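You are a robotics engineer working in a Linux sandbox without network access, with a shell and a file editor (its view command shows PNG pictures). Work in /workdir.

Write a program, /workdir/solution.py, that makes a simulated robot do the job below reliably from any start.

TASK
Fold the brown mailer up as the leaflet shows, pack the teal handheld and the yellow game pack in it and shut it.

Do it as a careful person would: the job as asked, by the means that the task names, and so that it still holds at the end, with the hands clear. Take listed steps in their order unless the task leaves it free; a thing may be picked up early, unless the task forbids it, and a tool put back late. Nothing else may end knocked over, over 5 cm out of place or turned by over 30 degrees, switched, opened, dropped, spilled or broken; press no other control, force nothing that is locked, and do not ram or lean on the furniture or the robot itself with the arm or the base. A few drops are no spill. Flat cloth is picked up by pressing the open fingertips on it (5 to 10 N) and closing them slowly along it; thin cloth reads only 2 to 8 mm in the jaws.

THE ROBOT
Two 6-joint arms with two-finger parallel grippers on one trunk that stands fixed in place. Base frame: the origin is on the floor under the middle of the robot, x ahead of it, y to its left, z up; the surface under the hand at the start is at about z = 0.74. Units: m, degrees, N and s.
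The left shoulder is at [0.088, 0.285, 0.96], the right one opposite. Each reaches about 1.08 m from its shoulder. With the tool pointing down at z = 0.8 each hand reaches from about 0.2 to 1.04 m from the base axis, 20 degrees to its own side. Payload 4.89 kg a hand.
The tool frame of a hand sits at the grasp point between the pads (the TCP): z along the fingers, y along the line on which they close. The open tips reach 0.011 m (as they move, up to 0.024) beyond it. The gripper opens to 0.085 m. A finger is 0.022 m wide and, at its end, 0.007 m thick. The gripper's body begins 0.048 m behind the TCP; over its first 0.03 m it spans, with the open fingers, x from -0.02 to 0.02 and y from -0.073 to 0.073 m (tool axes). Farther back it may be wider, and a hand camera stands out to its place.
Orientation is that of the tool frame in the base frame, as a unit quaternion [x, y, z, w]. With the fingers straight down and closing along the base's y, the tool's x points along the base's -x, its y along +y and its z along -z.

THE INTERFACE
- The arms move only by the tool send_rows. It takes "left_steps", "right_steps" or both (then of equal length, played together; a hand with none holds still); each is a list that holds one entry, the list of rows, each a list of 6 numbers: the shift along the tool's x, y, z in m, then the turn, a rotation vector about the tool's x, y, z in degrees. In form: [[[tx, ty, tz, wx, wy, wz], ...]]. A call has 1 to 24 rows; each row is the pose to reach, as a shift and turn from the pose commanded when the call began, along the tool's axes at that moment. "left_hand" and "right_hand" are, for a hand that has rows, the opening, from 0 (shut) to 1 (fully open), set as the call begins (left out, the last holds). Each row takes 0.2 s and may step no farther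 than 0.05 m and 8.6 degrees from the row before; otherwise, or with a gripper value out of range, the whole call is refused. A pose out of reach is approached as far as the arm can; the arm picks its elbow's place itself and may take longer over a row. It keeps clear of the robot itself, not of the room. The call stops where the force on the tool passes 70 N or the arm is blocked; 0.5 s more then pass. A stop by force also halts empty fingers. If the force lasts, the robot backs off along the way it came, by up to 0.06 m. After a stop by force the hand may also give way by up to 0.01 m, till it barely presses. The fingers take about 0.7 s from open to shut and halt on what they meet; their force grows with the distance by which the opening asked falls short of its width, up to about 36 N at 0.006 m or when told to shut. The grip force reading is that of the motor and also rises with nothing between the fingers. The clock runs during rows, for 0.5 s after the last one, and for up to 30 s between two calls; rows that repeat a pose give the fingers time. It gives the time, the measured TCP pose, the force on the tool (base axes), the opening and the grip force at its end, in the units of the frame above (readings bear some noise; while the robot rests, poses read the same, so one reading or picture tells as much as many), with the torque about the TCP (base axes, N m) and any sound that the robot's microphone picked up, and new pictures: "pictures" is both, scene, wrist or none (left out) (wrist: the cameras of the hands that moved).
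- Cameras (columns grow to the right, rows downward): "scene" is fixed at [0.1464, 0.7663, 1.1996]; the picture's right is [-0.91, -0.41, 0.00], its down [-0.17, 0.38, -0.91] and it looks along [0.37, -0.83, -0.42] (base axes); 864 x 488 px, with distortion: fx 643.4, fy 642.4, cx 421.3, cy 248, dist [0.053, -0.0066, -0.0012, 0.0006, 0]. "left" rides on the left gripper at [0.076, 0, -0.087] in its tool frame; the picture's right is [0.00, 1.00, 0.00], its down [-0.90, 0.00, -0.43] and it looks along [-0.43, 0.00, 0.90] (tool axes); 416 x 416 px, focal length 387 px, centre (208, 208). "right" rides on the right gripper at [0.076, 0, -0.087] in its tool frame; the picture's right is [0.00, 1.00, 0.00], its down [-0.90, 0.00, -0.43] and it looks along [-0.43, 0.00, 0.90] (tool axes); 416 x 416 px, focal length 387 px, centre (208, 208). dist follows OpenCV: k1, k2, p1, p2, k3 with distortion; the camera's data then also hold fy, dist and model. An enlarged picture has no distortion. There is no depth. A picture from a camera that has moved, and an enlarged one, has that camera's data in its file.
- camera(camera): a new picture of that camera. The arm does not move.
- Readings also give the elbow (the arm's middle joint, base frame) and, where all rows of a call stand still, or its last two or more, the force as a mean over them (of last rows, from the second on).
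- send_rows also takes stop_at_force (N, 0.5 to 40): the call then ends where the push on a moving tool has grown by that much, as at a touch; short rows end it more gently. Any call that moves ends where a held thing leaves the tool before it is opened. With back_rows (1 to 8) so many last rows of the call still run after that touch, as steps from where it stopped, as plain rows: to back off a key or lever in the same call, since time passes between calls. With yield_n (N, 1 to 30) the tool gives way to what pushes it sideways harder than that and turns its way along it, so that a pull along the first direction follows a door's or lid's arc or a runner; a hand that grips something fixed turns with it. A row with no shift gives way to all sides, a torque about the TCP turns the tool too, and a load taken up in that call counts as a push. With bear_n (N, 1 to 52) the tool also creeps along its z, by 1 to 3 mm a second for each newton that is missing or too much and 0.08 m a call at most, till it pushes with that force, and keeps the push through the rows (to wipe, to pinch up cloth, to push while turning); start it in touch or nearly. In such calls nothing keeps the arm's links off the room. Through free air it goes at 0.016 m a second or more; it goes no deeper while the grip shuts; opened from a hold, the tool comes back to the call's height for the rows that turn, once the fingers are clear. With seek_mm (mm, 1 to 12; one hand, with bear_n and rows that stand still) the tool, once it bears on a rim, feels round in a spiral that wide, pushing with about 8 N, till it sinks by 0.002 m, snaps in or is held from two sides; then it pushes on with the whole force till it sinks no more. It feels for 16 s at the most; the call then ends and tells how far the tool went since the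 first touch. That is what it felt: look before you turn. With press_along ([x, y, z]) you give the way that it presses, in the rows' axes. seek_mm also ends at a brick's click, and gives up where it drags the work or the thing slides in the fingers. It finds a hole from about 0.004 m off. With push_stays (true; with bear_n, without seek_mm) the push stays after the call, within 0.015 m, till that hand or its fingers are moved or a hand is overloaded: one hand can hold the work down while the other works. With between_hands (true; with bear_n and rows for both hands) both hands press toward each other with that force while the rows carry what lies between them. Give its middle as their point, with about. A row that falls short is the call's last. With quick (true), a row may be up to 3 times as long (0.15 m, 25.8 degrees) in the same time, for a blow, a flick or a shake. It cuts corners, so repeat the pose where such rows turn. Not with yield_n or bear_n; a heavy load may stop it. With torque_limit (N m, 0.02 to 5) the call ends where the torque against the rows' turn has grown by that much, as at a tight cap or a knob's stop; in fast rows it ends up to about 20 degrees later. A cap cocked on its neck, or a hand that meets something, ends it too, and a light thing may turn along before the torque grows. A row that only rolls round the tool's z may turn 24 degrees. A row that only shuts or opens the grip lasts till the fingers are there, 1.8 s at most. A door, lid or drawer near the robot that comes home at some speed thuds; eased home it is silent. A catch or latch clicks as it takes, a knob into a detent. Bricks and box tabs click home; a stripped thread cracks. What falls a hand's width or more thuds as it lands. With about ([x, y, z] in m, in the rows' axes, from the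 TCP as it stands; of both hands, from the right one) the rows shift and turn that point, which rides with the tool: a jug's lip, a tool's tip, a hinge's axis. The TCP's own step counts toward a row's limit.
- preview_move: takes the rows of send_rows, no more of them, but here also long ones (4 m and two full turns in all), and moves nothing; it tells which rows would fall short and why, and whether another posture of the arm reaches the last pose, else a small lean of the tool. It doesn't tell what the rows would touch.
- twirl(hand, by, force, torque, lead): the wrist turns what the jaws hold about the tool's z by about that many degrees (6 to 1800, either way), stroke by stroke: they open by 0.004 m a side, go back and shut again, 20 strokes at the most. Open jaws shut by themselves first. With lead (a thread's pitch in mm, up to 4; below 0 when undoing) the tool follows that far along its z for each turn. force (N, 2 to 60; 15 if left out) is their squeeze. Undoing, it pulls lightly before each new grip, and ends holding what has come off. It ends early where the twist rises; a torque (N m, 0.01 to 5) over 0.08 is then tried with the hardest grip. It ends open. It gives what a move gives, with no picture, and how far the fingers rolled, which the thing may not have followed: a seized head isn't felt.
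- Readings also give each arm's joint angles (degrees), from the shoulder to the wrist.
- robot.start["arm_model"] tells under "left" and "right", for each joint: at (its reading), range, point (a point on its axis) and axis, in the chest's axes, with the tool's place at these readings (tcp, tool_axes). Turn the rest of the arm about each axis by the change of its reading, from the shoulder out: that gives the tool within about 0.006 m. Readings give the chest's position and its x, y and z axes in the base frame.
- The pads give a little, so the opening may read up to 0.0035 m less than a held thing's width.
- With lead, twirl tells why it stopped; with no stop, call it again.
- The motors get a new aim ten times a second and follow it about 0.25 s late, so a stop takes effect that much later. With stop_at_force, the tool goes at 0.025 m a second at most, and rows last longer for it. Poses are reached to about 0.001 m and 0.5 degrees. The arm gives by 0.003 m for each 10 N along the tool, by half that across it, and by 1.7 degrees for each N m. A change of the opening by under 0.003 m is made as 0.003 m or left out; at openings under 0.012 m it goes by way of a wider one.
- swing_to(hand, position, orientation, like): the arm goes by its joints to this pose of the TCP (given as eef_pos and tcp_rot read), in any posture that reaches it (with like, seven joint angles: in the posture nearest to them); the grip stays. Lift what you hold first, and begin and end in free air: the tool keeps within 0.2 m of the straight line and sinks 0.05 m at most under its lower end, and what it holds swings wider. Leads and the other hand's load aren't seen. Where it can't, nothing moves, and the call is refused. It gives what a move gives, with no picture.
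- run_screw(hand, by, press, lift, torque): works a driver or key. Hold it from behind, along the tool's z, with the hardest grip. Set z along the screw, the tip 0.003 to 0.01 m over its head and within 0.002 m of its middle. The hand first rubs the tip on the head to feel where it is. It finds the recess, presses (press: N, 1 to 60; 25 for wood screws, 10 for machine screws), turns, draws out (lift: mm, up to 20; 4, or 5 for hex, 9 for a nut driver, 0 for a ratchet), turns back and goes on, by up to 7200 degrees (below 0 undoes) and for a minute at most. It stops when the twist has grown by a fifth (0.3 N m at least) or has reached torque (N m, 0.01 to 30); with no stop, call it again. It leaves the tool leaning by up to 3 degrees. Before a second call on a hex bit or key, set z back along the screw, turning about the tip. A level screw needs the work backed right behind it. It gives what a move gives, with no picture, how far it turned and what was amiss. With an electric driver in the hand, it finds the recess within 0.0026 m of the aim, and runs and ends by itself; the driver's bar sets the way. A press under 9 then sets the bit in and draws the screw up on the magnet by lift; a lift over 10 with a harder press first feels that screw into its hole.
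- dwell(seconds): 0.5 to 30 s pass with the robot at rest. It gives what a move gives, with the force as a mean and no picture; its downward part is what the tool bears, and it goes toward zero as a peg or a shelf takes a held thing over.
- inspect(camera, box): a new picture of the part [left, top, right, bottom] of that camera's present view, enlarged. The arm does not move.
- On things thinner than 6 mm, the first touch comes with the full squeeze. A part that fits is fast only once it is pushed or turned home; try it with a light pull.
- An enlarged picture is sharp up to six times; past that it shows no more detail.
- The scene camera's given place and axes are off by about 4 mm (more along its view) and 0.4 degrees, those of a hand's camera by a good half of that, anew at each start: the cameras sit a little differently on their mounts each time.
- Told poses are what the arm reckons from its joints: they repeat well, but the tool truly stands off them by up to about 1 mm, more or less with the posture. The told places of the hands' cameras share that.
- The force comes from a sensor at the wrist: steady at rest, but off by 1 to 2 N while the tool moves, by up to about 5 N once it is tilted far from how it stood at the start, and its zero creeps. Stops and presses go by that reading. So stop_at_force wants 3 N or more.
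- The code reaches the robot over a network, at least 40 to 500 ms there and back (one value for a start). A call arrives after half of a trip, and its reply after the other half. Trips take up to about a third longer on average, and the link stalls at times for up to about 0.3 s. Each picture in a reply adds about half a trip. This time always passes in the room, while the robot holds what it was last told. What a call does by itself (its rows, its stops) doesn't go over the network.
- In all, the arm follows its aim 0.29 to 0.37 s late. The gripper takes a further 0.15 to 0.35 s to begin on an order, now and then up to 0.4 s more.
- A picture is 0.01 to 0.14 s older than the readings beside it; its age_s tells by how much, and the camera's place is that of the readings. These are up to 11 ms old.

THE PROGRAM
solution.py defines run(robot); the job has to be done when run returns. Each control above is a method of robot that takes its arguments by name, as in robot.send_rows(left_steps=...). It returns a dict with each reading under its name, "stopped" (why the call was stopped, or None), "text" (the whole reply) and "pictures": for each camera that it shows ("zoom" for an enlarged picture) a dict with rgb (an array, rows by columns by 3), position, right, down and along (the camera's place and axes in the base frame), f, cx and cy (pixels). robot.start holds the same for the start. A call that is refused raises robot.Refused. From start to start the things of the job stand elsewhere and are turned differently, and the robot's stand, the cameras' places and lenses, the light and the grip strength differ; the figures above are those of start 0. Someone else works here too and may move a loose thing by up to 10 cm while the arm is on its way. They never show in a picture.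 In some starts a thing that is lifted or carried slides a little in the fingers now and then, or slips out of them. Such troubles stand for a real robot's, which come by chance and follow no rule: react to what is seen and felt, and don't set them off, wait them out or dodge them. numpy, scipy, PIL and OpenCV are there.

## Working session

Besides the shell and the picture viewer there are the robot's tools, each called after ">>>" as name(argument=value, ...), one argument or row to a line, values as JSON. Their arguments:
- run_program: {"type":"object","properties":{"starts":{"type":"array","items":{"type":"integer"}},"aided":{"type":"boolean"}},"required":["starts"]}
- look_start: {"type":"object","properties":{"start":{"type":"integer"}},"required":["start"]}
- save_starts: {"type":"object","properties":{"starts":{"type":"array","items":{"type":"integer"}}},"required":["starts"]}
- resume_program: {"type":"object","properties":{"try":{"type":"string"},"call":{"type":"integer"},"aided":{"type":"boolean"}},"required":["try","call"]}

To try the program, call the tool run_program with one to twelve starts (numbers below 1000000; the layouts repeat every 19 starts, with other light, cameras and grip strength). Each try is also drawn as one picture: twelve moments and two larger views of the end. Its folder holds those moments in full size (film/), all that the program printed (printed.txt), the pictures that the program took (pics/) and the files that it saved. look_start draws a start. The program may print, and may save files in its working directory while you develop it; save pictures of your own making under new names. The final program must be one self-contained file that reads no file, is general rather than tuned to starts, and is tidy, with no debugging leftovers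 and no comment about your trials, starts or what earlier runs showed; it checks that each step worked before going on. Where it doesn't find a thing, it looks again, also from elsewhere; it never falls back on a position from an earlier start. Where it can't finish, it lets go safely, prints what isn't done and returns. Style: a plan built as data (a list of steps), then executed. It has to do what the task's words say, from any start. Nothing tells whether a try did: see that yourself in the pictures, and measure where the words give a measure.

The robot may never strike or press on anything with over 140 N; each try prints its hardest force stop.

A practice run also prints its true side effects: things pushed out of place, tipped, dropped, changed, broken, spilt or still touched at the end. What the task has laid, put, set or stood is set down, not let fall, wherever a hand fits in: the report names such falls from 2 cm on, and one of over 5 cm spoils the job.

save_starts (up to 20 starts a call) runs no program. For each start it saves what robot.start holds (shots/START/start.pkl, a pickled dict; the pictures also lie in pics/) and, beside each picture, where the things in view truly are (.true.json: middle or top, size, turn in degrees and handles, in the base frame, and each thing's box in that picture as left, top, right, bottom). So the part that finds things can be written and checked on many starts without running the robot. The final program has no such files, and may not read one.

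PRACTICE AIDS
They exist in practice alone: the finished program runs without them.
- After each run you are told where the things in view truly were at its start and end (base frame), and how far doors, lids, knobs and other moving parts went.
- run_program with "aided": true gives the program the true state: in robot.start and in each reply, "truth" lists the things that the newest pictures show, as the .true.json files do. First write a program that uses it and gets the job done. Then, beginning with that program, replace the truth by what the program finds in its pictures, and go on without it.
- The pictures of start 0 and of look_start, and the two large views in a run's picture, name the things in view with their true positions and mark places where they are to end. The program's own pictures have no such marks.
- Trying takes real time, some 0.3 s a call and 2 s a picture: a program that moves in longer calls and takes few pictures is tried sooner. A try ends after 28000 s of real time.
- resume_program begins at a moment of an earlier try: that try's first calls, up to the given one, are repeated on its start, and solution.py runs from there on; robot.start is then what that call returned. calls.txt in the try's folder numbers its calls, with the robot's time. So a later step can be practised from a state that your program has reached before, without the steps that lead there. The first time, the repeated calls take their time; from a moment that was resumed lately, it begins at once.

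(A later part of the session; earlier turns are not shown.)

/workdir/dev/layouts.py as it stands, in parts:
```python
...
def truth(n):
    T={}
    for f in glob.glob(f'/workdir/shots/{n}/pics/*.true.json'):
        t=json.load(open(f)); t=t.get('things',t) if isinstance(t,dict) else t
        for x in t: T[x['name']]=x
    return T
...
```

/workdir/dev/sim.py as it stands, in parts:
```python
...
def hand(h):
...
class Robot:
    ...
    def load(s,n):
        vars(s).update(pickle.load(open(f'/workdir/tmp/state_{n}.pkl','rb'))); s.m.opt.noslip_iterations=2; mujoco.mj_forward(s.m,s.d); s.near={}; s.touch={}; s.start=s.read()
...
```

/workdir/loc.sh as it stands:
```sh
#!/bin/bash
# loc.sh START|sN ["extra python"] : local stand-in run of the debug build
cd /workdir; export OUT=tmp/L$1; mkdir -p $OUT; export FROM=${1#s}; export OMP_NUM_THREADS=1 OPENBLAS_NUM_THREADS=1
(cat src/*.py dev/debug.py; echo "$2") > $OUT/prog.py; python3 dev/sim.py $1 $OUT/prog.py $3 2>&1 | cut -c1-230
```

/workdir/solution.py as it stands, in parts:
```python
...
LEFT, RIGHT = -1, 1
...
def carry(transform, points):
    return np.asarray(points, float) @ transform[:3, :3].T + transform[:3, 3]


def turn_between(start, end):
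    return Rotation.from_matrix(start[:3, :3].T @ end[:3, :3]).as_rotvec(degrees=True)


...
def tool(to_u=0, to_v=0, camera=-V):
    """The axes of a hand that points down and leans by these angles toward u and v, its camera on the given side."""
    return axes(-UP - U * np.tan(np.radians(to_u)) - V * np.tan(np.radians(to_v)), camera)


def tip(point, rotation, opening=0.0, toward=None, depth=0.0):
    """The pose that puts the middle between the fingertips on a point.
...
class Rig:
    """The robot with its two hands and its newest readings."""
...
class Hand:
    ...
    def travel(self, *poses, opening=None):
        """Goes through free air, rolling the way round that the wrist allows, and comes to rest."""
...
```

View /workdir/runs/052_start2/film.png

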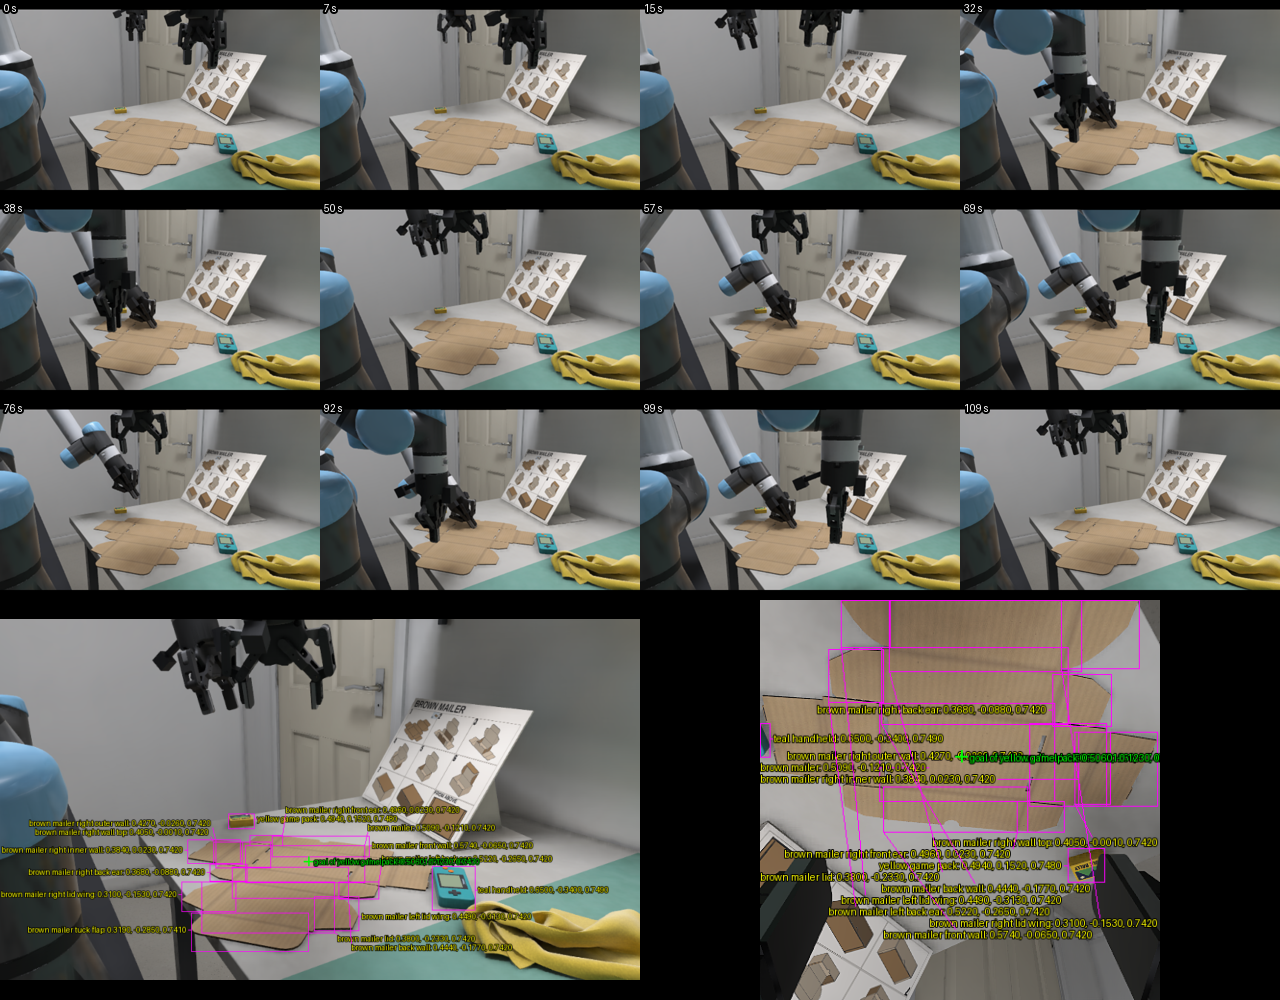

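```bash
cd /workdir; sed -n 78,96p runs/052_start17/log.txt | cut -c1-200; grep -n "crossbar\|body\|trunk" dev/sim.py | head -20; python3 - <<'E'
import sys; sys.path.insert(0,'dev')
from layouts import truth
for n in range(19):
    t=truth(n); print(n, t if n==0 else '')
    break
E
cat dev/layouts.py
```

```text
  #74 160s r 20 tip [229.3  59.5 149.5] F [ 0.9  0.2 -0.4] g0.0 other 40
  #75 163s r 8 tip [ 266. -164. 1036.] F [-0.1 -0.7 -0.6] g85.3 other 40
  look 17 r x1 moved 0.7 err (0.9 -0.5 -0.4) lid=-23/-25 flap=9/10 back=84/86 front=24/24 lbe=-24/-27 rbe=-24/-27
==>  @352,-48,-90 
== fold the front wall up
  #77 164s l 1 tip [ -0.2 -42.3   5.9] F [-0.7 -2.  10.4] g0.0 other -1
  #78 166s l 5 tip [ 74.8 -71.2 114.4] F [-0.3 -0.2 -0.2] g0.0 other -0
  #79 167s l 3 tip [ 57.6  -4.4 117.8] F [-0.3 -1.2 -0.3] g0.0 other -1
  look 18 r x1 moved 0.1 err (1.0 -0.5 -0.3) lid=-23/-25 flap=9/10 back=84/86 front=24/24
  #81 170s l 7 tip [-15.9  18.    8.4] F [ 0.3 -0.7  0.5] g0.0 other -1
  #82 172s l 6 tip [-15.7  18.2   4.4] F [ 3.1 -4.2 40. ] g0.0 other -1
  look 19 r x1 moved 0.3 err (1.2 -0.4 -0.3) lid=-23/-25 flap=9/10 back=84/86 front=24/24
  #84 174s r 8 tip [  22.8 -138.8   79.6] F [ 0.5  0.  -1.1] g0.0 other 40
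  #85 179s r 18 tip [ 21.6 -20.9  29.1] F [ -1.4 -12.9   8.8] g0.0 other 40
  #86 185s r 0 tip [ 21.7 -18.9  26.9] F [-0.3 -7.5  4. ] g0.0 other 40
  #87 188s r 11 tip [  69.9 -115.3  119.3] F [ 0.2 -0.6 -1.1] g0.0 other 40 right hand out of reach, approached as far as the arm can: row 10 (row 10: the arm would meet the robot's body; short by 0.0
==> FAILED @352,-48,-90 
  #88 190s r 3 tip [  69.8 -115.6  119.2] F [ 0.3 -0.9 -1. ] g20.0 other 40
  #89 192s r 4 tip [  94.2 -130.   182.6] F [ 0.1  0.  -0.9] g20.0 other 40
23:    if par: s=f'<body name="{n}" gravcomp=".76"><joint name="{n}" pos="{f(np.r_[hp,0]/1e3)}" axis="{f(np.r_[ax,0])}" armature="1e-4" damping="{w*2e-5}" frictionloss="{w*1e-4}"/>'
25:    return s+''.join(panel(c) for c in PAN if PAN[c][0]==n)+('</body>' if par else '')
28:    s=f'<body name="{h}" gravcomp="1">'+''.join(f'<joint name="{h}{i}" type="slide" axis="{f(np.eye(3)[i])}" stiffness="{(6000,6000,3400)[i]}" damping="200"/>' for i in range(3))
29:    s+=f'<joint name="{h}r" type="ball" stiffness="40" damping="1.6" armature="0.01" pos="0 0 0"/><inertial pos="0 0 0" mass="2" diaginertia=".01 .01 .01"/><body pos="0 0 -0.1384" gravcomp="1">'
30:    s+=g('body','type="cylinder" size=".039 .028" pos="0 0 .024"')+g('palm','type="box" size=".02 .037 .014" pos="0 0 .067"')
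34:        s+=f'<body quat="{q}" gravcomp="1"><body pos="0 .0306 .0549" gravcomp="1"><joint name="{n}d" axis="1 0 0" range="0 47" armature=".005" damping=".1"/>'+g(f'driver{j}','type="capsule" size=".008" fromto="0 0 0 0 .0315 -.0061"')
35:        s+=f'<body name="{n}c" pos="0 .0315 -.0061" gravcomp="1"><joint axis="1 0 0" range="-90 0" armature=".001" stiffness="8" damping=".05"/>'+g(f'coupler{j}','type="box" size=".011 .0055 .03" pos="0 .003 .025" euler="-7 0 0"')+'</body></body>'
36:        s+=f'<body pos="0 .0132 .0609" gravcomp="1"><joint axis="1 0 0" range="-17 47" armature=".001" stiffness=".05" springref="150" damping=".00125"/>'+g(f'link{j}','type="box" size=".0195 .005 .033" pos="0 .0185 .022" euler="-40 0 0"')
37:        s+=f'<body name="{n}f" pos="0 .055 .0375" gravcomp="1"><joint axis="1 0 0" range="-50 50" armature=".001" pos="0 -.018 .0065"/>'+g(f'back{j}','type="mesh" mesh="fol"')
38:        s+=g(f'pad{j}','type="box" size=".011 .0033 .01875" pos="0 -.0222 .03227" friction=".8" priority="1"','.9 .3 .3')+'</body></body></body>'
39:    return s+'</body></body>'
46:    x+=f'<mesh name="fol" vertex="{f([[a,b,c] for a in (-.0105,.0105) for b,c in ((-.019,.0455),(-.0135,.0455),(-.011,.02),(.005,0),(0,-.005),(-.022,.002),(-.023,.01))])}"/></asset><worldbody>'
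49:    l=T['mailer leaflet']; x+=f'<body pos="{f(l["centre"])}" quat="{q(l["yaw"])}"><geom name="leaflet" type="box" size=".21 .003 .162" euler="-35 0 0" rgba="1 1 1 1"/></body>'
50:    x+=f'<body name="base" gravcomp=".76" pos="{f(m["centre"][:2])} .74136" quat="{q(m["yaw"])}"><freejoint name="base"/>'+panel('base')+'</body>'
52:        x+=f'<body name="{n}" pos="{f(T[n]["centre"])}" quat="{q(T[n]["yaw"])}"><freejoint/><geom name="{n}" type="box" size="{f(sz)}" mass="{ms}" friction=".4" rgba="{c} 1"/></body>'
54:        x+=hand(h)+''.join(f'<body name="{h}{n}" mocap="true"><geom name="{h[0].upper()}:{n}" type="capsule" size="{r} .05" contype="0" conaffinity="0" rgba=".5 .65 .85 1"/></body>' for n,r in CAPS)
55:    x+='</worldbody><equality>'
56:    for h in H: x+=''.join(f'<connect anchor="0 0 0" body1="{h}{j}f" body2="{h}{j}c" solimp=".95 .99 .001" solref=".005 1"/>' for j in (0,1))+f'<joint joint1="{h}0d" joint2="{h}1d" solimp=".95 .99 .001" solref=".005 1"/>'
95:        pr+=[(a,b) for S in(L,R) for a in S if s.names[a][2:] in('cam','block','body','coupler0','coupler1') for b in S if s.names[b][2:] in('fore','upper','shoulder')]
98:    def pose(s,h): b=s.d.body(h); return P(b.xpos,b.xmat.reshape(3,3))
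0 {'brown mailer': {'name': 'brown mailer', 'centre': [0.431, 0.077, 0.741], 'size': [0.191, 0.113, 0.003], 'yaw': -95.0, 'tilt': 0, 'foot_top_z': [0.74, 0.743]}, 'teal handheld': {'name': 'teal handheld', 'centre': [0.582, -0.201, 0.749], 'size': [0.12, 0.052, 0.018], 'yaw': -124.0, 'tilt': 0, 'foot_top_z': [0.74, 0.758]}, 'brown mailer inside': {'name': 'brown mailer inside', 'top': [0.435, 0.076, 0.743], 'size': [0.147, 0.086], 'yaw': -95.0}, 'yellow game pack': {'name': 'yellow game pack', 'centre': [0.631, 0.272, 0.748], 'size': [0.052, 0.042, 0.017], 'yaw': 87.0, 'tilt': 0, 'foot_top_z': [0.74, 0.757], 'box': [87, 175, 138, 217]}, 'brown mailer right back ear': {'name': 'brown mailer right back ear', 'centre': [0.505, -0.048, 0.741], 'handles': [[0.499, -0.067, 0.741]], 'moves': 'turns', 'axis': [-1.0, 0.09, 0.0], 'pivot': [0.509, -0.023, 0.741], 'now': 0.0, 'shut_open': [90.0, 0.0]}, 'brown mailer right lid wing': {'name': 'brown mailer right lid wing', 'centre': [0.592, -0.045, 0.741], 'handles': [[0.602, -0.066, 0.741]], 'moves': 'turns', 'axis': [-1.0, 0.09, 0.0], 'pivot': [0.591, -0.023, 0.741], 'now': 0.0, 'shut_open': [90.0, 0.0]}, 'brown mailer right inner wall': {'name': 'brown mailer right inner wall', 'centre': [0.414, -0.113, 0.741], 'handles': [[0.412, -0.134, 0.741]], 'moves': 'turns', 'axis': [-1.0, 0.09, 0.0], 'pivot': [0.416, -0.084, 0.741], 'now': 0.0, 'shut_open': [90.0, 0.0]}, 'brown mailer right wall top': {'name': 'brown mailer right wall top', 'centre': [0.417, -0.081, 0.741], 'moves': 'turns', 'axis': [-1.0, 0.09, 0.0], 'pivot': [0.417, -0.077, 0.741], 'now': 0.0, 'shut_open': [90.0, 0.0]}, 'brown mailer right outer wall': {'name': 'brown mailer right outer wall', 'centre': [0.42, -0.048, 0.741], 'moves': 'turns', 'axis': [-1.0, 0.09, 0.0],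 'pivot': [0.422, -0.019, 0.741], 'now': -0.0, 'shut_open': [90.0, 0.0]}, 'brown mailer lid': {'name': 'brown mailer lid', 'centre': [0.601, 0.061, 0.741], 'moves': 'turns', 'axis': [-0.09, -1.0, 0.0], 'pivot': [0.546, 0.066, 0.741], 'now': -0.0, 'shut_open': [90.0, 0.0], 'box': [0, 180, 8, 219]}, 'brown mailer back wall': {'name': 'brown mailer back wall', 'centre': [0.517, 0.069, 0.741], 'moves': 'turns', 'axis': [-0.09, -1.0, 0.0], 'pivot': [0.487, 0.072, 0.741], 'now': -0.0, 'shut_open': [90.0, 0.0]}, 'brown mailer left inner wall': {'name': 'brown mailer left inner wall', 'centre': [0.448, 0.267, 0.741], 'handles': [[0.45, 0.288, 0.741]], 'moves': 'turns', 'axis': [1.0, -0.09, 0.0], 'pivot': [0.446, 0.238, 0.741], 'now': 0.0, 'shut_open': [90.0, 0.0], 'box': [57, 0, 123, 75]}, 'brown mailer tuck flap': {'name': 'brown mailer tuck flap', 'centre': [0.681, 0.054, 0.741], 'handles': [[0.699, 0.052, 0.741]], 'moves': 'turns', 'axis': [-0.09, -1.0, 0.0], 'pivot': [0.655, 0.056, 0.741], 'now': -0.0, 'shut_open': [90.0, 0.0], 'box': [0, 218, 7, 252]}, 'brown mailer right front ear': {'name': 'brown mailer right front ear', 'centre': [0.336, -0.032, 0.741], 'handles': [[0.338, -0.052, 0.741]], 'moves': 'turns', 'axis': [-1.0, 0.09, 0.0], 'pivot': [0.336, -0.007, 0.741], 'now': -0.0, 'shut_open': [90.0, 0.0]}, 'brown mailer left wall top': {'name': 'brown mailer left wall top', 'centre': [0.445, 0.235, 0.741], 'moves': 'turns', 'axis': [1.0, -0.09, 0.0], 'pivot': [0.445, 0.231, 0.741], 'now': 0.0, 'shut_open': [90.0, 0.0], 'box': [50, 0, 62, 72]}, 'brown mailer left back ear': {'name': 'brown mailer left back ear', 'centre': [0.526, 0.186, 0.741], 'handles': [[0.524, 0.206, 0.741]], 'moves': 'turns', 'axis': [1.0, -0.09, 0.0], 'pivot': [0.526, 0.161, 0.741], 'now': 0.0, 'shut_open':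 [90.0, 0.0], 'box': [0, 73, 50, 126]}}
import json,glob,numpy as np,cv2,sys
sys.path.insert(0,'/workdir/dev'); from rect import *
def truth(n):
    T={}
    for f in glob.glob(f'/workdir/shots/{n}/pics/*.true.json'):
        t=json.load(open(f)); t=t.get('things',t) if isinstance(t,dict) else t
        for x in t: T[x['name']]=x
    return T
if __name__=='__main__':
  out=[]
  for n in range(19):
    S=0.3; x,y=np.meshgrid(np.arange(1050,100,-1/S),np.arange(550,-550,-1/S),indexing='ij')
    P=np.stack([x/1000,y/1000,np.full(x.shape,0.741)],-1); im=np.zeros(x.shape+(3,),np.uint8)
    for cam in ('left','right','scene'):
        c=load(f'/workdir/shots/{n}/pics/000_{cam}'); m=project(c,P).astype(np.float32)
        ok=((P-c['position'])@np.array(c['along'])>0.05)&(m[...,0]>0)&(m[...,1]>0)&(m[...,0]<c['rgb'].shape[1]-1)&(m[...,1]<c['rgb'].shape[0]-1)
        r=cv2.remap(c['rgb'],m[...,0],m[...,1],cv2.INTER_LINEAR); im[ok]=r[ok]
    for gx in range(200,1001,200): cv2.line(im,(0,int((1050-gx)*S)),(8,int((1050-gx)*S)),(255,0,0),1)
    cv2.putText(im,str(n),(10,15),0,0.5,(255,0,0),2); out.append(im)
  out.append(out[0]*0)
  cv2.imwrite('/workdir/tmp/v.png',np.vstack([np.hstack(out[i:i+5]) for i in range(0,20,5)])[:,:,::-1])
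```

```bash
cd /workdir; python3 - <<'E'
import sys; sys.path.insert(0,'dev')
from layouts import truth
import numpy as np
for n in range(19):
    t=truth(n); f=lambda k:'%4.0f %4.0f %4.0f'%(t[k]['centre'][0]*1e3,t[k]['centre'][1]*1e3,t[k]['yaw']) if k in t else '-'
    print(n,'|',f('brown mailer'),'|',f('teal handheld'),'|',f('yellow game pack'),'|',f('mailer leaflet'),'|',[ (k,np.round(np.array(v.get('centre',v.get('top')))*1e3).astype(int).tolist()[:2]) for k,v in t.items() if not k.startswith(('brown','teal h','yellow g','mailer l'))])
E
cat src/*.py > solution.py; cat >> solution.py <<'E'

def run(robot):
    rig = Rig(robot); hand = rig.hands[RIGHT]
    def probe(poses):
        rows = [[*carry(np.linalg.inv(hand.aim), p[:3, 3]) / 1000, *turn_between(hand.aim, p)] for p in poses]
        return robot.preview_move(right_steps=[np.array(rows).tolist()])
    first = True
    for name, rot in (("cam back", tool(camera=-U)), ("cam right", tool(camera=-V)), ("cam front", tool(camera=U))):
        start = tip((450, -150, 900), rot)
        hand.travel(start, opening=0)
        for y in (0, -100, -200, -285, -350):
            out = []
            for z in (750, 800, 850, 900, 950, 1000):
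                r = probe([tip((420, y, z), rot)] + [tip((x, y, z), rot) for x in range(340, 119, -10)])
                if first: print(r.keys(), r["text"]); first = False
                import re
                m = re.search(r"row (\d+): ([^;]*);", r["text"])
                out.append("%d%s" % (350 - 10 * (int(m.group(1)) - 2), "" if "body" in m.group(2) else "*") if m else "ok")
            print(name, y, out)
E
cat tmp/loc{0,1,5,6,7,8,9,10}.txt | grep -v "^   touch\|^#\|near"
```

```text
0 |  431   77  -95 |  582 -201 -124 |  631  272   87 | - | []
1 |  389   -3  -91 |  534 -268    2 |  528  221  165 |  825  -25  -92 | [('yellow cloth', [540, -413])]
2 |  509 -121  131 |  650 -340   50 |  494  152  -14 | - | [('yellow cloth', [640, -513])]
3 |  399   20 -106 |  588 -244  -22 |  699   81 -114 |  913   73  -85 | [('yellow cloth', [640, -414])]
4 |  490   90  -96 |  609 -185   32 |  657  272 -140 |  927  -43  -97 | [('yellow cloth', [690, -363])]
5 |  368   16 -101 |  352 -268 -179 |  556  242 -100 |  777  -74  -81 | [('yellow cloth', [540, -414])]
6 |  384   50  -71 |  580 -196  -48 |  572  311 -104 |  807  114  -82 | [('yellow cloth', [540, -364])]
7 |  386    3  -97 |  615 -200   21 |  522  257  -34 | - | [('yellow cloth', [640, -414])]
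8 |  336  -41  -54 |  535 -207 -121 |  552  238   55 |  808  -40 -105 | [('yellow cloth', [540, -414])]
9 |  318   65  -70 |  526 -209 -174 |  491  326   88 |  800   50  -98 | [('yellow cloth', [540, -364])]
10 |  481   12  -78 |  656 -191  -31 |  567  295 -133 | - | []
11 |  475  -56 -106 |  457 -325 -146 |  687  175 -161 | - | [('yellow cloth', [640, -464])]
12 |  448   27  -62 |  571 -239  -87 |  455  257  134 |  825  -44 -103 | [('yellow cloth', [540, -414])]
13 |  354   40 -101 |  580 -167  -17 |  541  215   55 | - | [('yellow cloth', [590, -364])]
14 |  326  -36  -95 |  498 -307  -24 |  590  147  130 |  778  -95  -94 | [('yellow cloth', [540, -464])]
15 |  354  -89  -82 |  531 -297   35 |  556  158  111 |  737 -139  -92 | [('yellow cloth', [540, -464])]
16 |  390   13 -111 |  642 -224 -103 |  634   92  155 |  860  -22 -109 | [('yellow cloth', [590, -464])]
17 |  313   -5  -93 |  516 -277  110 |  424  194  -64 |  715 -158  -92 | [('yellow cloth', [540, -464])]
18 |  350  -87  -87 |  605 -336  -22 |  676   59   57 |  855  -32  -96 | [('yellow cloth', [590, -513])]
The mailer is folded, packed and shut.
t=589
The mailer is folded, packed and shut.
t=592
The mailer is folded, packed and shut.
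t=585
The mailer is folded, packed and shut.
t=593
The mailer is folded, packed and shut.
t=592
The mailer is folded, packed and shut.
t=588
The mailer is folded, packed and shut.
t=588
```

>>> run_program(
  starts=[2],
  aided=true,
)

```text
start 2: the program ran to its end; ended at 22 s after 93 calls; force stops 0; side effects: none; picture: runs/053_start2/film.png
truly, at the start (base frame, m): brown mailer middle [0.509, -0.121, 0.741], turned 131.0 degrees; teal handheld middle [0.65, -0.34, 0.749], turned 50.0 degrees; brown mailer inside top [0.506, -0.123, 0.743], turned 131.0 degrees; yellow game pack middle [0.494, 0.152, 0.748], turned -14.0 degrees; brown mailer left lid wing middle [0.449, -0.313, 0.741], turned to 0.0 degrees (shut 90.0, open 0.0); brown mailer left back ear middle [0.522, -0.265, 0.741], turned to 0.0 degrees (shut 90.0, open 0.0); brown mailer left inner wall middle [0.634, -0.265, 0.741], turned to 0.0 degrees (shut 90.0, open 0.0); brown mailer left wall top middle [0.613, -0.24, 0.741], turned to 0.0 degrees (shut 90.0, open 0.0); brown mailer lid middle [0.38, -0.232, 0.741], turned to -0.0 degrees (shut 90.0, open 0.0); yellow cloth middle [0.64, -0.513, 0.756], its own corners [[0.615, -0.445, 0.741], [0.564, -0.528, 0.741], [0.694, -0.633, 0.741], [0.734, -0.455, 0.741]], 34% lying open; brown mailer left outer wall middle [0.591, -0.215, 0.741], turned to -0.0 degrees (shut 90.0, open 0.0); brown mailer tuck flap middle [0.319, -0.285, 0.741], turned to -0.0 degrees (shut 90.0, open 0.0); brown mailer back wall middle [0.444, -0.177, 0.741], turned to -0.0 degrees (shut 90.0, open 0.0); brown mailer right front ear middle [0.496, 0.024, 0.741], turned to -0.0 degrees (shut 90.0, open 0.0); brown mailer left front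 ear middle [0.65, -0.154, 0.741], turned to -0.0 degrees (shut 90.0, open 0.0); brown mailer front wall middle [0.573, -0.064, 0.741], turned to 0.0 degrees (shut 90.0, open 0.0)
truly, at the end (base frame, m): brown mailer middle [0.509, -0.121, 0.741], turned 131.0 degrees; teal handheld middle [0.65, -0.34, 0.749], turned 50.0 degrees; brown mailer inside top [0.506, -0.123, 0.743], turned 131.0 degrees; yellow game pack middle [0.494, 0.152, 0.748], turned -14.0 degrees; brown mailer back wall middle [0.444, -0.177, 0.741], turned to -0.0 degrees (shut 90.0, open 0.0); brown mailer right back ear middle [0.368, -0.087, 0.741], turned to 0.0 degrees (shut 90.0, open 0.0); brown mailer lid middle [0.38, -0.232, 0.741], turned to -0.0 degrees (shut 90.0, open 0.0); brown mailer right outer wall middle [0.426, -0.026, 0.741], turned to -0.0 degrees (shut 90.0, open 0.0); brown mailer left back ear middle [0.522, -0.265, 0.741], turned to 0.0 degrees (shut 90.0, open 0.0); brown mailer right lid wing middle [0.31, -0.153, 0.741], turned to 0.0 degrees (shut 90.0, open 0.0); brown mailer front wall middle [0.573, -0.064, 0.741], turned to 0.0 degrees (shut 90.0, open 0.0); brown mailer right wall top middle [0.405, -0.001, 0.741], turned to 0.0 degrees (shut 90.0, open 0.0); brown mailer left outer wall middle [0.591, -0.215, 0.741], turned to -0.0 degrees (shut 90.0, open 0.0); brown mailer left lid wing middle [0.449, -0.313, 0.741], turned to 0.0 degrees (shut 90.0, open 0.0); brown mailer right front ear middle [0.496, 0.024, 0.741], turned to -0.0 degrees (shut 90.0, open 0.0); brown mailer right inner wall middle [0.384, 0.023, 0.741], turned to 0.0 degrees (shut 90.0, open 0.0)
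truly, parts that move: brown mailer left lid wing turns from 90 (shut) to 0 (open) degrees: 0 at the start, 0 to 0 on the way, 0 at the end; brown mailer left back ear turns from 90 (shut) to 0 (open) degrees: 0 at the start, 0 to 0 on the way, 0 at the end; brown mailer left inner wall turns from 90 (shut) to 0 (open) degrees: 0 at the start, 0 to 0 on the way, 0 at the end; brown mailer left wall top turns from 90 (shut) to 0 (open) degrees: 0 at the start, 0 to 0 on the way, 0 at the end; brown mailer lid turns from 90 (shut) to 0 (open) degrees: -0 at the start, -0 to -0 on the way, -0 at the end; brown mailer left outer wall turns from 90 (shut) to 0 (open) degrees: -0 at the start, -0 to -0 on the way, -0 at the end; brown mailer tuck flap turns from 90 (shut) to 0 (open) degrees: -0 at the start, -0 to -0 on the way, -0 at the end; brown mailer back wall turns from 90 (shut) to 0 (open) degrees: -0 at the start, -0 to -0 on the way, -0 at the end
dict_keys(['stopped', 'text', 'right hand would fall short', 'truth', 'pictures']) right hand would fall short: row 19, 20, 21, 22, 23, 24 (row 19: the arm would meet the robot's body; short by 0.009 m and 0.0 degrees; no clear posture reaches the last pose from here)
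cam back 0 ['180', '180', 'ok', 'ok', 'ok', 'ok']
cam back -100 ['180', '180', 'ok', 'ok', 'ok', 'ok']
cam back -200 ['220', '180', 'ok', 'ok', 'ok', 'ok']
cam back -285 ['300', '270', '240', '220', '160', '150']
cam back -350 ['320', '300', '270', '250', '220', '210']
cam right 0 ['200', '170', 'ok', 'ok', 'ok', 'ok']
cam right -100 ['200', 'ok', 'ok', 'ok', 'ok', 'ok']
cam right -200 ['220', '170', 'ok', 'ok', 'ok', 'ok']
cam right -285 ['300', '270', '210', '210', '170', '140']
cam right -350 ['320', '300', '250', '250', '220', '210']
cam front 0 ['180', '170', 'ok', 'ok', 'ok', 'ok']
cam front -100 ['180', '170', 'ok', 'ok', 'ok', 'ok']
cam front -200 ['220', '180', 'ok', 'ok', 'ok', 'ok']
cam front -285 ['360*', '360*', '360*', '360*', '360*', '360*']
cam front -350 ['360*', '360*', '360*', '360*', '360*', '360*']
```

```bash
cd /workdir; sed -n 1,20p dev/sim.py | cut -c1-260; sed -n 40,45p dev/sim.py | cut -c1-260; sed -n 57,200p dev/sim.py | cut -c1-260
```

```text
"""Rough local stand-in for the robot: floating compliant grippers + creased blank + arm capsules (clearance only)."""
import sys,pickle,copy,numpy as np,mujoco,cv2
from scipy.spatial.transform import Rotation as Rot
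sys.path.insert(0,'/workdir/dev'); from layouts import truth
H=('left','right'); TH=2.7
def mir(p,su,sv=1): return [(su*a,sv*b) for a,b in p]
def rect(a,b,c,d): return [(a,c),(b,c),(b,d),(a,d)]
EAR=[(92.7,59.3),(140.5,59.3),(144,63),(144,97),(119,111),(92.7,113.5)]
WING=[(84.7,118),(100,122),(120,141),(134.3,163),(134.3,199.5),(84.7,217.5)]
FLAP=[(80.7,224.9),(80.7,256),(75,271),(60,277.5)]; FLAP+=mir(FLAP,-1)[::-1]
PAN={'base':(None,(0,0),None,rect(-95.9,95.9,-56.4,56.4),0),
 'front wall':('base',(0,-56.4),(-1,0),rect(-92.5,92.5,-115.2,-56.4),185),'back wall':('base',(0,56.4),(1,0),rect(-92.5,92.5,56.4,115.4),185),
 'lid':('back wall',(0,115.4),(1,0),rect(-84.5,84.5,115.4,224.9),170),'tuck flap':('lid',(0,224.9),(1,0),FLAP,161)}
for n,s in (('right',1),('left',-1)):
    PAN[n+' front ear']=('front wall',(s*92.5,0),(0,-s),mir(EAR,s,-1),54); PAN[n+' back ear']=('back wall',(s*92.5,0),(0,-s),mir(EAR,s),54)
    PAN[n+' lid wing']=('lid',(s*84.5,0),(0,-s),mir(WING,s),100)
    PAN[n+' outer wall']=('base',(s*95.9,0),(0,-s),mir(rect(95.9,154.8,-58,58),s),116)
    PAN[n+' wall top']=(n+' outer wall',(s*154.8,0),(0,-s),mir(rect(154.8,161.7,-53.8,53.8),s),122)
    PAN[n+' inner wall']=(n+' wall top',(s*161.7,0),(0,-s),mir([(161.7,-53.6),(218.3,-50.6),(218.3,50.6),(161.7,53.6)],s),108)
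f=lambda a:' '.join('%.5f'%x for x in np.ravel(a))
CAPS=[('shoulder',.062),('upper',.052),('elbow',.056),('fore',.042),('w1',.043),('w2',.043),('w3',.041)]
def model(T,xs):
    m=T['brown mailer']; q=lambda y:f(Rot.from_euler('z',y,degrees=True).as_quat()[[3,0,1,2]])
    x='<mujoco><option timestep="0.002" cone="elliptic" impratio="40" integrator="implicitfast"/><default><joint solreflimit=".005 1" solimplimit=".95 .99 .001"/>'
    x+='<default class="hL"><geom contype="2" conaffinity="5" solref=".004 1" solimp=".95 .99 .001" friction=".5"/></default><default class="hR"><geom contype="4" conaffinity="3" solref=".004 1" solimp=".95 .99 .001" friction=".5"/></default></default><asset>'
    for n,p in PAN.items(): x+=f'<mesh name="{n}" vertex="{f([[a/1e3,b/1e3,z*TH/2e3] for a,b in p[3] for z in (-1,1)])}"/>'
    x+='</equality><actuator>'+''.join(f'<position joint="{h}0d" kp="70" kv="3" forcerange="-4 4"/>' for h in H)+'</actuator></mujoco>'
    m=mujoco.MjModel.from_xml_string(x)
    m.opt.noslip_iterations=2
    return m
def P(p,R): T=np.eye(4); T[:3,3]=p; T[:3,:3]=R; return T
class Arm:
    def __init__(s,a):
        k=[0,1,3,4,5,6]; s.at=np.radians(np.array(a['at'])[k]); s.rng=np.radians(np.array(a['range'])[k]); s.p=np.array(a['point'])[k]+[0,0,.96]; s.a=np.array(a['axis'])[k]; s.a/=np.linalg.norm(s.a,axis=1)[:,None]
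        s.T=P(np.array(a['tcp'])+[0,0,.96],Rot.from_matrix(np.array(a['tool_axes']).T).as_matrix()); s.q=s.at.copy()
    def fk(s,q):
        R=np.eye(3); t=np.zeros(3); ps=[]; ax=[]; Rs=Rot.from_rotvec(s.a*(q-s.at)[:,None]).as_matrix()
        for i in range(6):
            ps.append(R@s.p[i]+t); ax.append(R@s.a[i]); t=R@(s.p[i]-Rs[i]@s.p[i])+t; R=R@Rs[i]
        return P(t,R)@s.T,np.array(ps),np.array(ax)
    def ik(s,G):
        s.q=getattr(s,'good',s.q).copy()
        for _ in range(30):
            T,ps,ax=s.fk(s.q); e=np.r_[G[:3,3]-T[:3,3],Rot.from_matrix(G[:3,:3]@T[:3,:3].T).as_rotvec()*.2]
            if np.linalg.norm(e)<2e-4: break
            J=np.vstack([np.cross(ax,T[:3,3]-ps).T,ax.T*.2]); s.q=np.clip(s.q+np.clip(J.T@np.linalg.solve(J@J.T+2e-4*np.eye(6),e),-.2,.2),*s.rng.T)
        if np.linalg.norm(e)<2e-3 and s.q[2]>.25: s.good=s.q.copy()
        u=lambda v:v/np.linalg.norm(v); z=T[:3,2]; wc=T[:3,3]-z*.242; side=u(ax[1]*(ax[1]@(ps[1]-ps[0]))); w=u(ps[4]-ps[3]); w2=u(wc-ps[4]); e2=ps[2]+side*.131
        s.caps=[(ps[0],ps[1]+side*.02),(ps[1],e2),(e2+side*.02,ps[2]),(ps[2],ps[3]),(ps[3]-w*.01,ps[4]+w*.015),(ps[4]-w2*.015,wc),(wc-z*.015,wc+z*.065)]
        return np.linalg.norm(e)
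class Robot:
    class Refused(Exception): pass
    def __init__(s,n,box=None):
        T=truth(n); st=pickle.load(open(f'/workdir/shots/{n}/start.pkl','rb')); b=T['brown mailer']
        e={0:(880,14,-83),2:(917,-31,-102),7:(846,-86,-86),10:(943,35,-85),11:(870,-101,-100),13:(792,46,-84)}.get(n,(0,0,0)); T.setdefault('mailer leaflet',dict(centre=[e[0]/1e3,e[1]/1e3,.873],yaw=e[2])); s.scene={k:v for k,v in st['pictures']['scene'].items(
        xs=max(.64,b['centre'][0]+.26)
        if box: b['centre'][:2]=box[:2]; b['yaw']=box[2]
        s.m=m=model(T,xs); s.d=d=mujoco.MjData(m); s.arm={h:Arm(st['arm_model'][h]) for h in H}; s.t=0
        s.cmd={h:P(st[h+'_eef_pos'],Rot.from_quat(st[h+'_tcp_rot']).as_matrix()) for h in H}; s.aim=copy.deepcopy(s.cmd); s.off={h:np.zeros(3) for h in H}; s.bear={h:None for h in H}; s.grip={h:0. for h in H}
        s.adr={h:m.joint(h+'0').qposadr[0] for h in H}; s.rest={n:0. for n in PAN if n!='base'}; s.lock=set(); s.J={n:(m.joint(n).id,m.joint(n).qposadr[0]) for n in s.rest}
        for h in H: s.put(h,s.cmd[h]); d.qpos[s.adr[h]:s.adr[h]+7]=m.qpos_spring[s.adr[h]:s.adr[h]+7]
        s.names=[m.geom(i).name for i in range(m.ngeom)]; L=[i for i,n in enumerate(s.names) if n[:2]=='L:']; R=[i for i,n in enumerate(s.names) if n[:2]=='R:']; gid=lambda n:m.geom(n).id
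        tipg=lambda i:s.names[i][2:5] in('pad','bac'); armg=lambda i:s.names[i][2:] in dict(CAPS)
        pr=[(a,b) for a in L for b in R]+[(a,gid(n)) for a in L+R for n in ('leaflet','platform','shelf') if s.names[a][2:] not in('shoulder','upper')]+[(a,gid(n)) for a in L+R if not tipg(a) for n in ['table','teal handheld','yellow game pack']+list(PAN)]
        pr+=[(a,b) for S in(L,R) for a in S if s.names[a][2:] in('cam','block','body','coupler0','coupler1') for b in S if s.names[b][2:] in('fore','upper','shoulder')]
        s.pairs=np.array(pr); s.near={}; s.touch={}; s.peak={h:0 for h in H}; mujoco.mj_forward(m,d); s.check(); s.start=s.read()
    def put(s,h,T): s.m.qpos_spring[s.adr[h]:s.adr[h]+7]=np.r_[T[:3,3]+s.off[h],Rot.from_matrix(T[:3,:3]).as_quat()[[3,0,1,2]]]
    def pose(s,h): b=s.d.body(h); return P(b.xpos,b.xmat.reshape(3,3))
    def raw(s,h): v=s.m.joint(h+'0').dofadr[0]; return s.d.qfrc_constraint[v:v+3].copy()
    def force(s,h): return vars(s).setdefault('F',{k:np.zeros(3) for k in H})[h].copy()
    def ang(s,n): return np.degrees(s.d.qpos[s.J[n][1]])
    def tick(s):
        m,d=s.m,s.d
        for n,(j,a) in s.J.items():
            th=np.degrees(d.qpos[a]); r=s.rest[n]
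            if n not in s.lock:
                if th-r>9: r=max(r,min((.39+.001*th)*th-2,th-9)); r+=max(0,min(.61,.4+.00145*th)*th-r)*.01/2.2
                elif r-th>12: r+=min(0,(.595*th+ (0.38*r if r>0 else 0))-r)*.01/.8
                s.rest[n]=r
            e=th-r; m.jnt_stiffness[j]=PAN[n][4]*1.1e-3/np.radians(10)*(30 if n in s.lock else 1); m.qpos_spring[a]=np.radians(th-(e if n in s.lock else 8.5*np.tanh(e/8.5)+.006*e))
        for h in H:
            ns=[h+' outer wall',h+' wall top',h+' inner wall']
            if ns[0] not in s.lock and sum(s.ang(n) for n in ns)>264 and s.ang(ns[0])>84:
                for n in ns: s.lock.add(n); s.rest[n]=90.
                s.click=True
            if s.bear[h]: dr,n=s.bear[h]; s.off[h]+=dr*np.clip((n+s.force(h)@dr)*.002,-.03,.03)*.01
            s.put(h,s.aim[h]); i=H.index(h); d.ctrl[i]+=np.clip(s.grip[h]-d.ctrl[i],-.012,.012); s.peak[h]=max(s.peak[h],np.linalg.norm(s.force(h)))
        mujoco.mj_step(m,d,5); s.t+=.01
        for h in H: s.F[h]=s.force(h)*.88+.12*s.raw(h)
    def check(s):
        m,d=s.m,s.d
        for h in H:
            A=s.arm[h]; e=A.ik(s.pose(h))
            if A.q[2]<.45: s.near[(h,'ELBOW')]=min(s.near.get((h,'ELBOW'),99),np.degrees(A.q[2]))
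            if e>.002: s.near[(h,'UNREACHED')]=min(s.near.get((h,'UNREACHED'),0),-e*1e3)
            for (n,r),(a,b) in zip(CAPS,A.caps):
                i=m.body(h+n).mocapid[0]; d.mocap_pos[i]=(a+b)/2; q=np.zeros(4); mujoco.mju_quatZ2Vec(q,b-a); d.mocap_quat[i]=q; g=m.geom(h[0].upper()+':'+n).id; m.geom_size[g,1]=np.linalg.norm(b-a)/2; m.geom_rbound[g]=m.geom_size[g,1]+r; m.geom_aabb[g,5]=m.ge
        mujoco.mj_kinematics(m,d); a,b=s.pairs.T
        for i,j in s.pairs[np.linalg.norm(d.geom_xpos[a]-d.geom_xpos[b],axis=1)<m.geom_rbound[a]+m.geom_rbound[b]+.04]:
            x=mujoco.mj_geomDistance(m,d,i,j,.04,None)*1e3; k=(s.names[i],s.names[j])
            if x<(4 if k[1] in PAN else 35 if k[1][1]==':' else 14) and x!=0: s.near[k]=min(s.near.get(k,99),x)
        w=np.zeros(6)
        for c in range(d.ncon):
            k=sorted((s.names[d.contact[c].geom1],s.names[d.contact[c].geom2]))
            if k[0][1]==':' and k[1]!='table': mujoco.mj_contactForce(m,d,c,w); k=(k[0].rstrip('01'),k[1]); s.touch[k]=max(s.touch.get(k,0),w[0])
    def read(s):
        r=dict(t=s.t,stopped=None,text='heard: click, click' if getattr(s,'click',0) else '',pictures={}); s.click=False
        for h in H:
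            T=s.pose(h); r[h+'_eef_pos']=T[:3,3]; r[h+'_tcp_rot']=Rot.from_matrix(T[:3,:3]).as_quat(); r[h+'_ft_force']=s.force(h); k=h[0].upper()
            r[h+'_finger_gap']=np.linalg.norm(s.d.geom(k+':pad0').xpos-s.d.geom(k+':pad1').xpos)-.0066; r[h+'_grip_force']=0; q=np.degrees(s.arm[h].q); r[h+'_joint angles']=list(np.insert(q,2,0))
        def th(n,b): B=s.d.body(b); R=B.xmat.reshape(3,3); return dict(name=n,centre=[round(float(v),4) for v in B.xpos],yaw=round(float(np.degrees(np.arctan2(R[1,0],R[0,0]))),1),tilt=round(float(np.degrees(np.arccos(min(1,R[2,2])))),1))
        r['truth']=[th('brown mailer','base'),th('teal handheld','teal handheld'),th('yellow game pack','yellow game pack')]+[dict(name='brown mailer '+n,now=round(s.ang(n),1)) for n in s.rest]
        return r
    def camera(s,camera):
        r=s.read()
        if camera=='scene': c=dict(s.scene); W,Hh=864,488
        else:
            T=s.pose(camera); R=T[:3,:3]; a=np.radians(25.4); W=Hh=416
            c=dict(position=T[:3,3]+R@[.076,0,-.087],right=R[:,1],down=R@[-np.cos(a),0,-np.sin(a)],along=R@[-np.sin(a),0,np.cos(a)],f=387.,cx=208.,cy=208.)
        x,y=np.meshgrid((np.arange(W)+.5-c['cx'])/c['f'],(np.arange(Hh)+.5-c['cy'])/c['f']); v=(c['along']+x[...,None]*c['right']+y[...,None]*c['down']).reshape(-1,3); v/=np.linalg.norm(v,axis=1)[:,None]
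        s.m.geom_group[:]=0; s.m.geom_group[[i for i,n in enumerate(s.names) if n in('shelf',camera[0].upper()+':cam',camera[0].upper()+':stalk') or n[2:] in('shoulder','upper','elbow')]]=3
        gid=np.zeros(len(v),np.int32); dist=np.zeros(len(v)); a=(s.m,s.d,np.array(c['position'],float),v.ravel(),np.array([1,0,0,0,0,0],np.uint8),1,-1,gid,dist)
        try: mujoco.mj_multiRay(*a,len(v),5.)
        except TypeError: mujoco.mj_multiRay(*a,None,len(v),5.)
        col=s.m.geom_rgba[:,:3].copy(); col[[i for i,n in enumerate(s.names) if 'pad' in n]]=.1; im=col[gid]*.9; im[gid<0]=.5
        z=c['position'][2]+v[:,2]*dist; im[(gid==s.names.index('leaflet'))&(z<.746)]=.2
        c['rgb']=(im.reshape(Hh,W,3)*255).astype(np.uint8); r['pictures']={camera:c}; return r
    def wait(s,t):
        for i in range(int(t*100)): s.tick()
        s.check()
    def dwell(s,seconds): s.wait(seconds); return s.read()
    def send_rows(s,bear_n=None,push_stays=False,press_along=(0,0,1),stop_at_force=None,**k):
        W={}
        for h in H:
            if h+'_steps' in k:
                s.cmd[h][:3,3]+=s.off[h]; s.aim[h]=s.cmd[h].copy(); s.off[h]=np.zeros(3); s.bear[h]=(s.cmd[h][:3,:3]@np.array(press_along,float),bear_n) if bear_n else None
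                W[h]=np.vstack([np.zeros(6),k[h+'_steps'][0]]); dl=np.diff(W[h],axis=0); assert len(W[h])<26 and np.linalg.norm(dl[:,:3],axis=1).max()<.0501*(3 if k.get('quick') else 1)
            if h+'_hand' in k: g=k[h+'_hand']*.0854; s.grip[h]=float(np.arccos(np.clip((g/2-.0057)/.0575,-1,1))-np.arctan2(.044,.037))+(.06 if g==0 else 0)
        N=len(next(iter(W.values())))-1; K=max(20,int(max(np.linalg.norm(np.diff(w[:,:3],axis=0),axis=1).max() for w in W.values())/.025*100)) if stop_at_force else 20; f0={h:s.force(h) for h in W}; stop=None
        for i in range(N*K):
            for h,w in W.items():
                x=w[i//K]+(w[i//K+1]-w[i//K])*(i%K+1)/K; s.aim[h]=s.cmd[h]@P(x[:3],Rot.from_rotvec(x[3:],degrees=True).as_matrix())
            s.tick()
            if i%20==19: s.check()
            if any(np.linalg.norm(s.force(h))>70 or (stop_at_force and np.linalg.norm(s.force(h)-f0[h])>stop_at_force) for h in W): stop='stopped by force'; break
        for h in W: s.cmd[h]=s.aim[h].copy()
        s.wait(.5+(.8 if bear_n else 0))
        if stop:
            for h in W: s.cmd[h]=s.pose(h); s.aim[h]=s.cmd[h].copy(); s.off[h]=np.zeros(3)
        for h in W:
            if not push_stays: s.bear[h]=None
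        r=s.read(); r['stopped']=stop; s.wait(.1); return r
    def save(s,n='last'):
        pickle.dump({k:v for k,v in vars(s).items() if k not in('film','start')},open(f'/workdir/tmp/state_{n}.pkl','wb'))
    def load(s,n):
        vars(s).update(pickle.load(open(f'/workdir/tmp/state_{n}.pkl','rb'))); s.m.opt.noslip_iterations=2; mujoco.mj_forward(s.m,s.d); s.near={}; s.touch={}; s.start=s.read()
    def report(s):
        o={}
        for (a,b),v in s.near.items(): k=a.rstrip('01')+'~'+b.rstrip('01'); o[k]=min(o.get(k,99),v)
        if o: print('   near:',' '.join(f'{k}={v:.0f}' for k,v in sorted(o.items(),key=lambda x:x[1])[:10]))
        print('   touch:',' '.join(f'{a}>{"".join(w[0] for w in b.split())}={v:.0f}' for (a,b),v in s.touch.items()),'| peak',*['%.0f'%s.peak[h] for h in H]); s.near={}; s.touch={}; s.peak={h:0 for h in H}
    def draw(s,az=-35,el=25,size=.42,at=(0,20,70),N=330):
        B=s.d.body('base'); R=B.xmat.reshape(3,3); yaw=np.arctan2(R[1,0],R[0,0]); Z=Rot.from_euler('z',yaw).as_matrix(); c=B.xpos+Z@np.array(at)/1e3
        V=Z@Rot.from_euler('xz',[-el,az],degrees=True).as_matrix(); eye=c-V[:,1]*1.0; u=(np.arange(N)/N-.5)*size
        v=(V[:,1]+u[None,:,None]*V[:,0]-u[:,None,None]*V[:,2]).reshape(-1,3); v/=np.linalg.norm(v,axis=1)[:,None]
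        hide=[i for i,n in enumerate(s.names) if n[2:] in('shoulder','upper','elbow','fore') or n in('platform','shelf') or (n=='leaflet' and abs(az)>80)]; s.m.geom_group[:]=0; s.m.geom_group[hide]=3
        gid=np.zeros(N*N,np.int32); dist=np.zeros(N*N); a=(s.m,s.d,eye,v.ravel(),np.array([1,0,0,0,0,0],np.uint8),1,-1,gid,dist)
        try: mujoco.mj_multiRay(*a,N*N,5.)
        except TypeError: mujoco.mj_multiRay(*a,None,N*N,5.)
        p=(v*dist[:,None]).reshape(N,N,3); n=np.cross(np.gradient(p,axis=0),np.gradient(p,axis=1)); n/=np.linalg.norm(n,axis=2,keepdims=True)+1e-12
```

```bash
cd /workdir; grep -h "near" tmp/loc*.txt | tr ' ' '\n' | grep -i "UNREACH\|leaflet\|shelf\|cloth\|handheld\|pack" | sort | uniq -c | head -30; (for s in 11 12 13 14; do ./loc.sh $s > tmp/loc$s.txt; done) > /dev/null 2>&1 &
(for s in 15 16 18; do ./loc.sh $s > tmp/loc$s.txt; done) > /dev/null 2>&1 &
```

```text
      1 L:w2~shelf=-18
      1 L:w2~shelf=-26
      1 L:w2~shelf=-30
      1 L:w2~shelf=-44
      1 L:w2~shelf=-7
      1 L:w2~shelf=8
      1 L:w3~shelf=-15
      1 L:w3~shelf=-16
      1 L:w3~shelf=-28
      1 L:w3~shelf=-37
      1 L:w3~shelf=-42
      1 L:w3~shelf=-5
      1 R:back~leaflet=12
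      1 R:w2~shelf=-11
      1 R:w2~shelf=13
      1 R:w3~shelf=-23
      1 R:w3~shelf=4
      1 handheld=8
      1 left~UNREACHED=-10
      1 left~UNREACHED=-27
      1 left~UNREACHED=-30
      1 right~UNREACHED=-15
      1 right~UNREACHED=-16
      1 right~UNREACHED=-19
      1 right~UNREACHED=-6
      1 right~UNREACHED=-7
      1 right~UNREACHED=-99
```

```bash
cd /workdir; for s in 0 1 2 3 4 5 6 7 8 9 10 17; do awk -v s=$s '/^#/{step=$0} /UNREACH|shelf|leaflet|ELBOW|platform/{n=split($0,a," "); o=""; for(i=1;i<=n;i++) if(a[i]~/UNREACH|shelf|leaflet|ELBOW|platform/) o=o" "a[i]; print s": "substr(step,1,62) o}' tmp/loc$s.txt; done; sed -n 47,48p dev/sim.py | cut -c1-420; python3 - <<'E'
import pickle,numpy as np
st=pickle.load(open('shots/2/start.pkl','rb')); a=st['arm_model']['right']
for k in a: print(k, np.round(a[k],3).tolist())
E
```

```text
1: #13 16s find the blank and the thing  @389,-3,269 (0.0 0.0 0.0 L:w2~shelf=-44 L:w3~shelf=-42 R:w3~shelf=4 R:w2~shelf=13
1: #108 214s fold the right front ear in  @399,-7,-91 (-0.4 -0.2  right~UNREACHED=-15
3: #30 40s find the blank and the thing  @399,20,254 (-0.1 -0.1 - L:w3~shelf=-37 L:w2~shelf=-26
3: #125 239s fold the right front ear in  @401,14,-92 (-0.2 -0.0  right~UNREACHED=-7
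5: #27 45s lift the lid's edge  @368,15,259 (-0.1 -0.0 -0.0) lid= R:back~leaflet=12
5: #108 214s fold the right front ear in  @389,23,-91 (-0.2 -0.2  right~UNREACHED=-19
6: #13 16s find the blank and the thing  @384,50,289 (-0.0 0.1 0. L:w3~shelf=-15 L:w2~shelf=-7
7: #13 15s find the blank and the thing  @386,3,263 (-0.0 -0.0 0. L:w2~shelf=-30 L:w3~shelf=-28
7: #108 214s fold the right front ear in  @399,-6,-91 (-0.3 -0.1  right~UNREACHED=-16
8: #13 16s find the blank and the thing  @342,-42,305 (-0.1 0.0 0 R:w3~shelf=-23 R:w2~shelf=-11
8: #108 215s fold the right front ear in  @399,23,-92 (-0.2 -0.1  right~UNREACHED=-6
9: #13 17s find the blank and the thing  @318,65,290 (-0.1 0.1 0. L:w3~shelf=-5 L:w2~shelf=8
9: #27 45s lift the lid's edge  @318,65,290 (0.0 0.0 -0.0) lid=15 left~UNREACHED=-10
9: #49 92s bring the mailer square befo  @402,50,-90 (-0.1 0.1 0. left~UNREACHED=-30
17: #13 16s find the blank and the thing  @313,-5,267 (0.1 0.0 0.0 L:w2~shelf=-18 L:w3~shelf=-16
17: #89 172s fold the front wall up  @351,-56,-91 (-0.6 -0.3 0.3)  R:link~platform=11
17: #108 215s fold the right front ear in  @349,-56,-92 (-0.7 -0.2 right~UNREACHED=-99
17: #169 324s fold the left front ear in  @350,-55,-92 (-0.9 0.4 - left~UNREACHED=-27
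    x+='<geom name="table" type="box" size=".5 .8 .02" pos=".68 -.42 .72" friction=".6" rgba=".8 .8 .8 1" solref=".004 1"/><geom name="platform" type="box" size=".2 .55 .1" pos="-.03 0 .7" rgba=".2 .2 .3 1"/>'
    x+=f'<geom name="shelf" type="box" size=".15 .8 .02" pos="{xs+.15} -.42 1.268" rgba=".6 .6 .5 1"/>'
at [-11.7, -7.85, 0.0, 115.51, 107.52, 89.98, -11.54]
range [[-170.0, 170.0], [-95.0, 112.0], [0.0, 0.0], [2.0, 164.0], [-66.0, 273.0], [-170.0, 170.0], [-175.0, 175.0]]
point [[0.06, -0.42, 0.0], [0.088, -0.285, 0.0], [0.088, -0.285, 0.0], [0.005, -0.401, 0.421], [0.37, -0.477, 0.302], [0.396, -0.353, 0.302], [0.494, -0.373, 0.202]]
axis [[0.0, 0.0, 1.0], [0.203, 0.979, 0.0], [0.0, 0.0, 0.0], [0.203, 0.979, 0.0], [-0.203, -0.979, 0.0], [-0.979, 0.203, 0.002], [-0.002, 0.001, -1.0]]Traceback (most recent call last):
  File "<stdin>", line 3, in <module>
    return _wrapfunc(a, 'round', decimals=decimals, out=out)
    return _wrapit(obj, method, *args, **kwds)
    result = getattr(arr, method)(*args, **kwds)
numpy._core._exceptions._UFuncOutputCastingError: Cannot cast ufunc 'multiply' output from dtype('float64') to dtype('bool') with casting rule 'same_kind'
```

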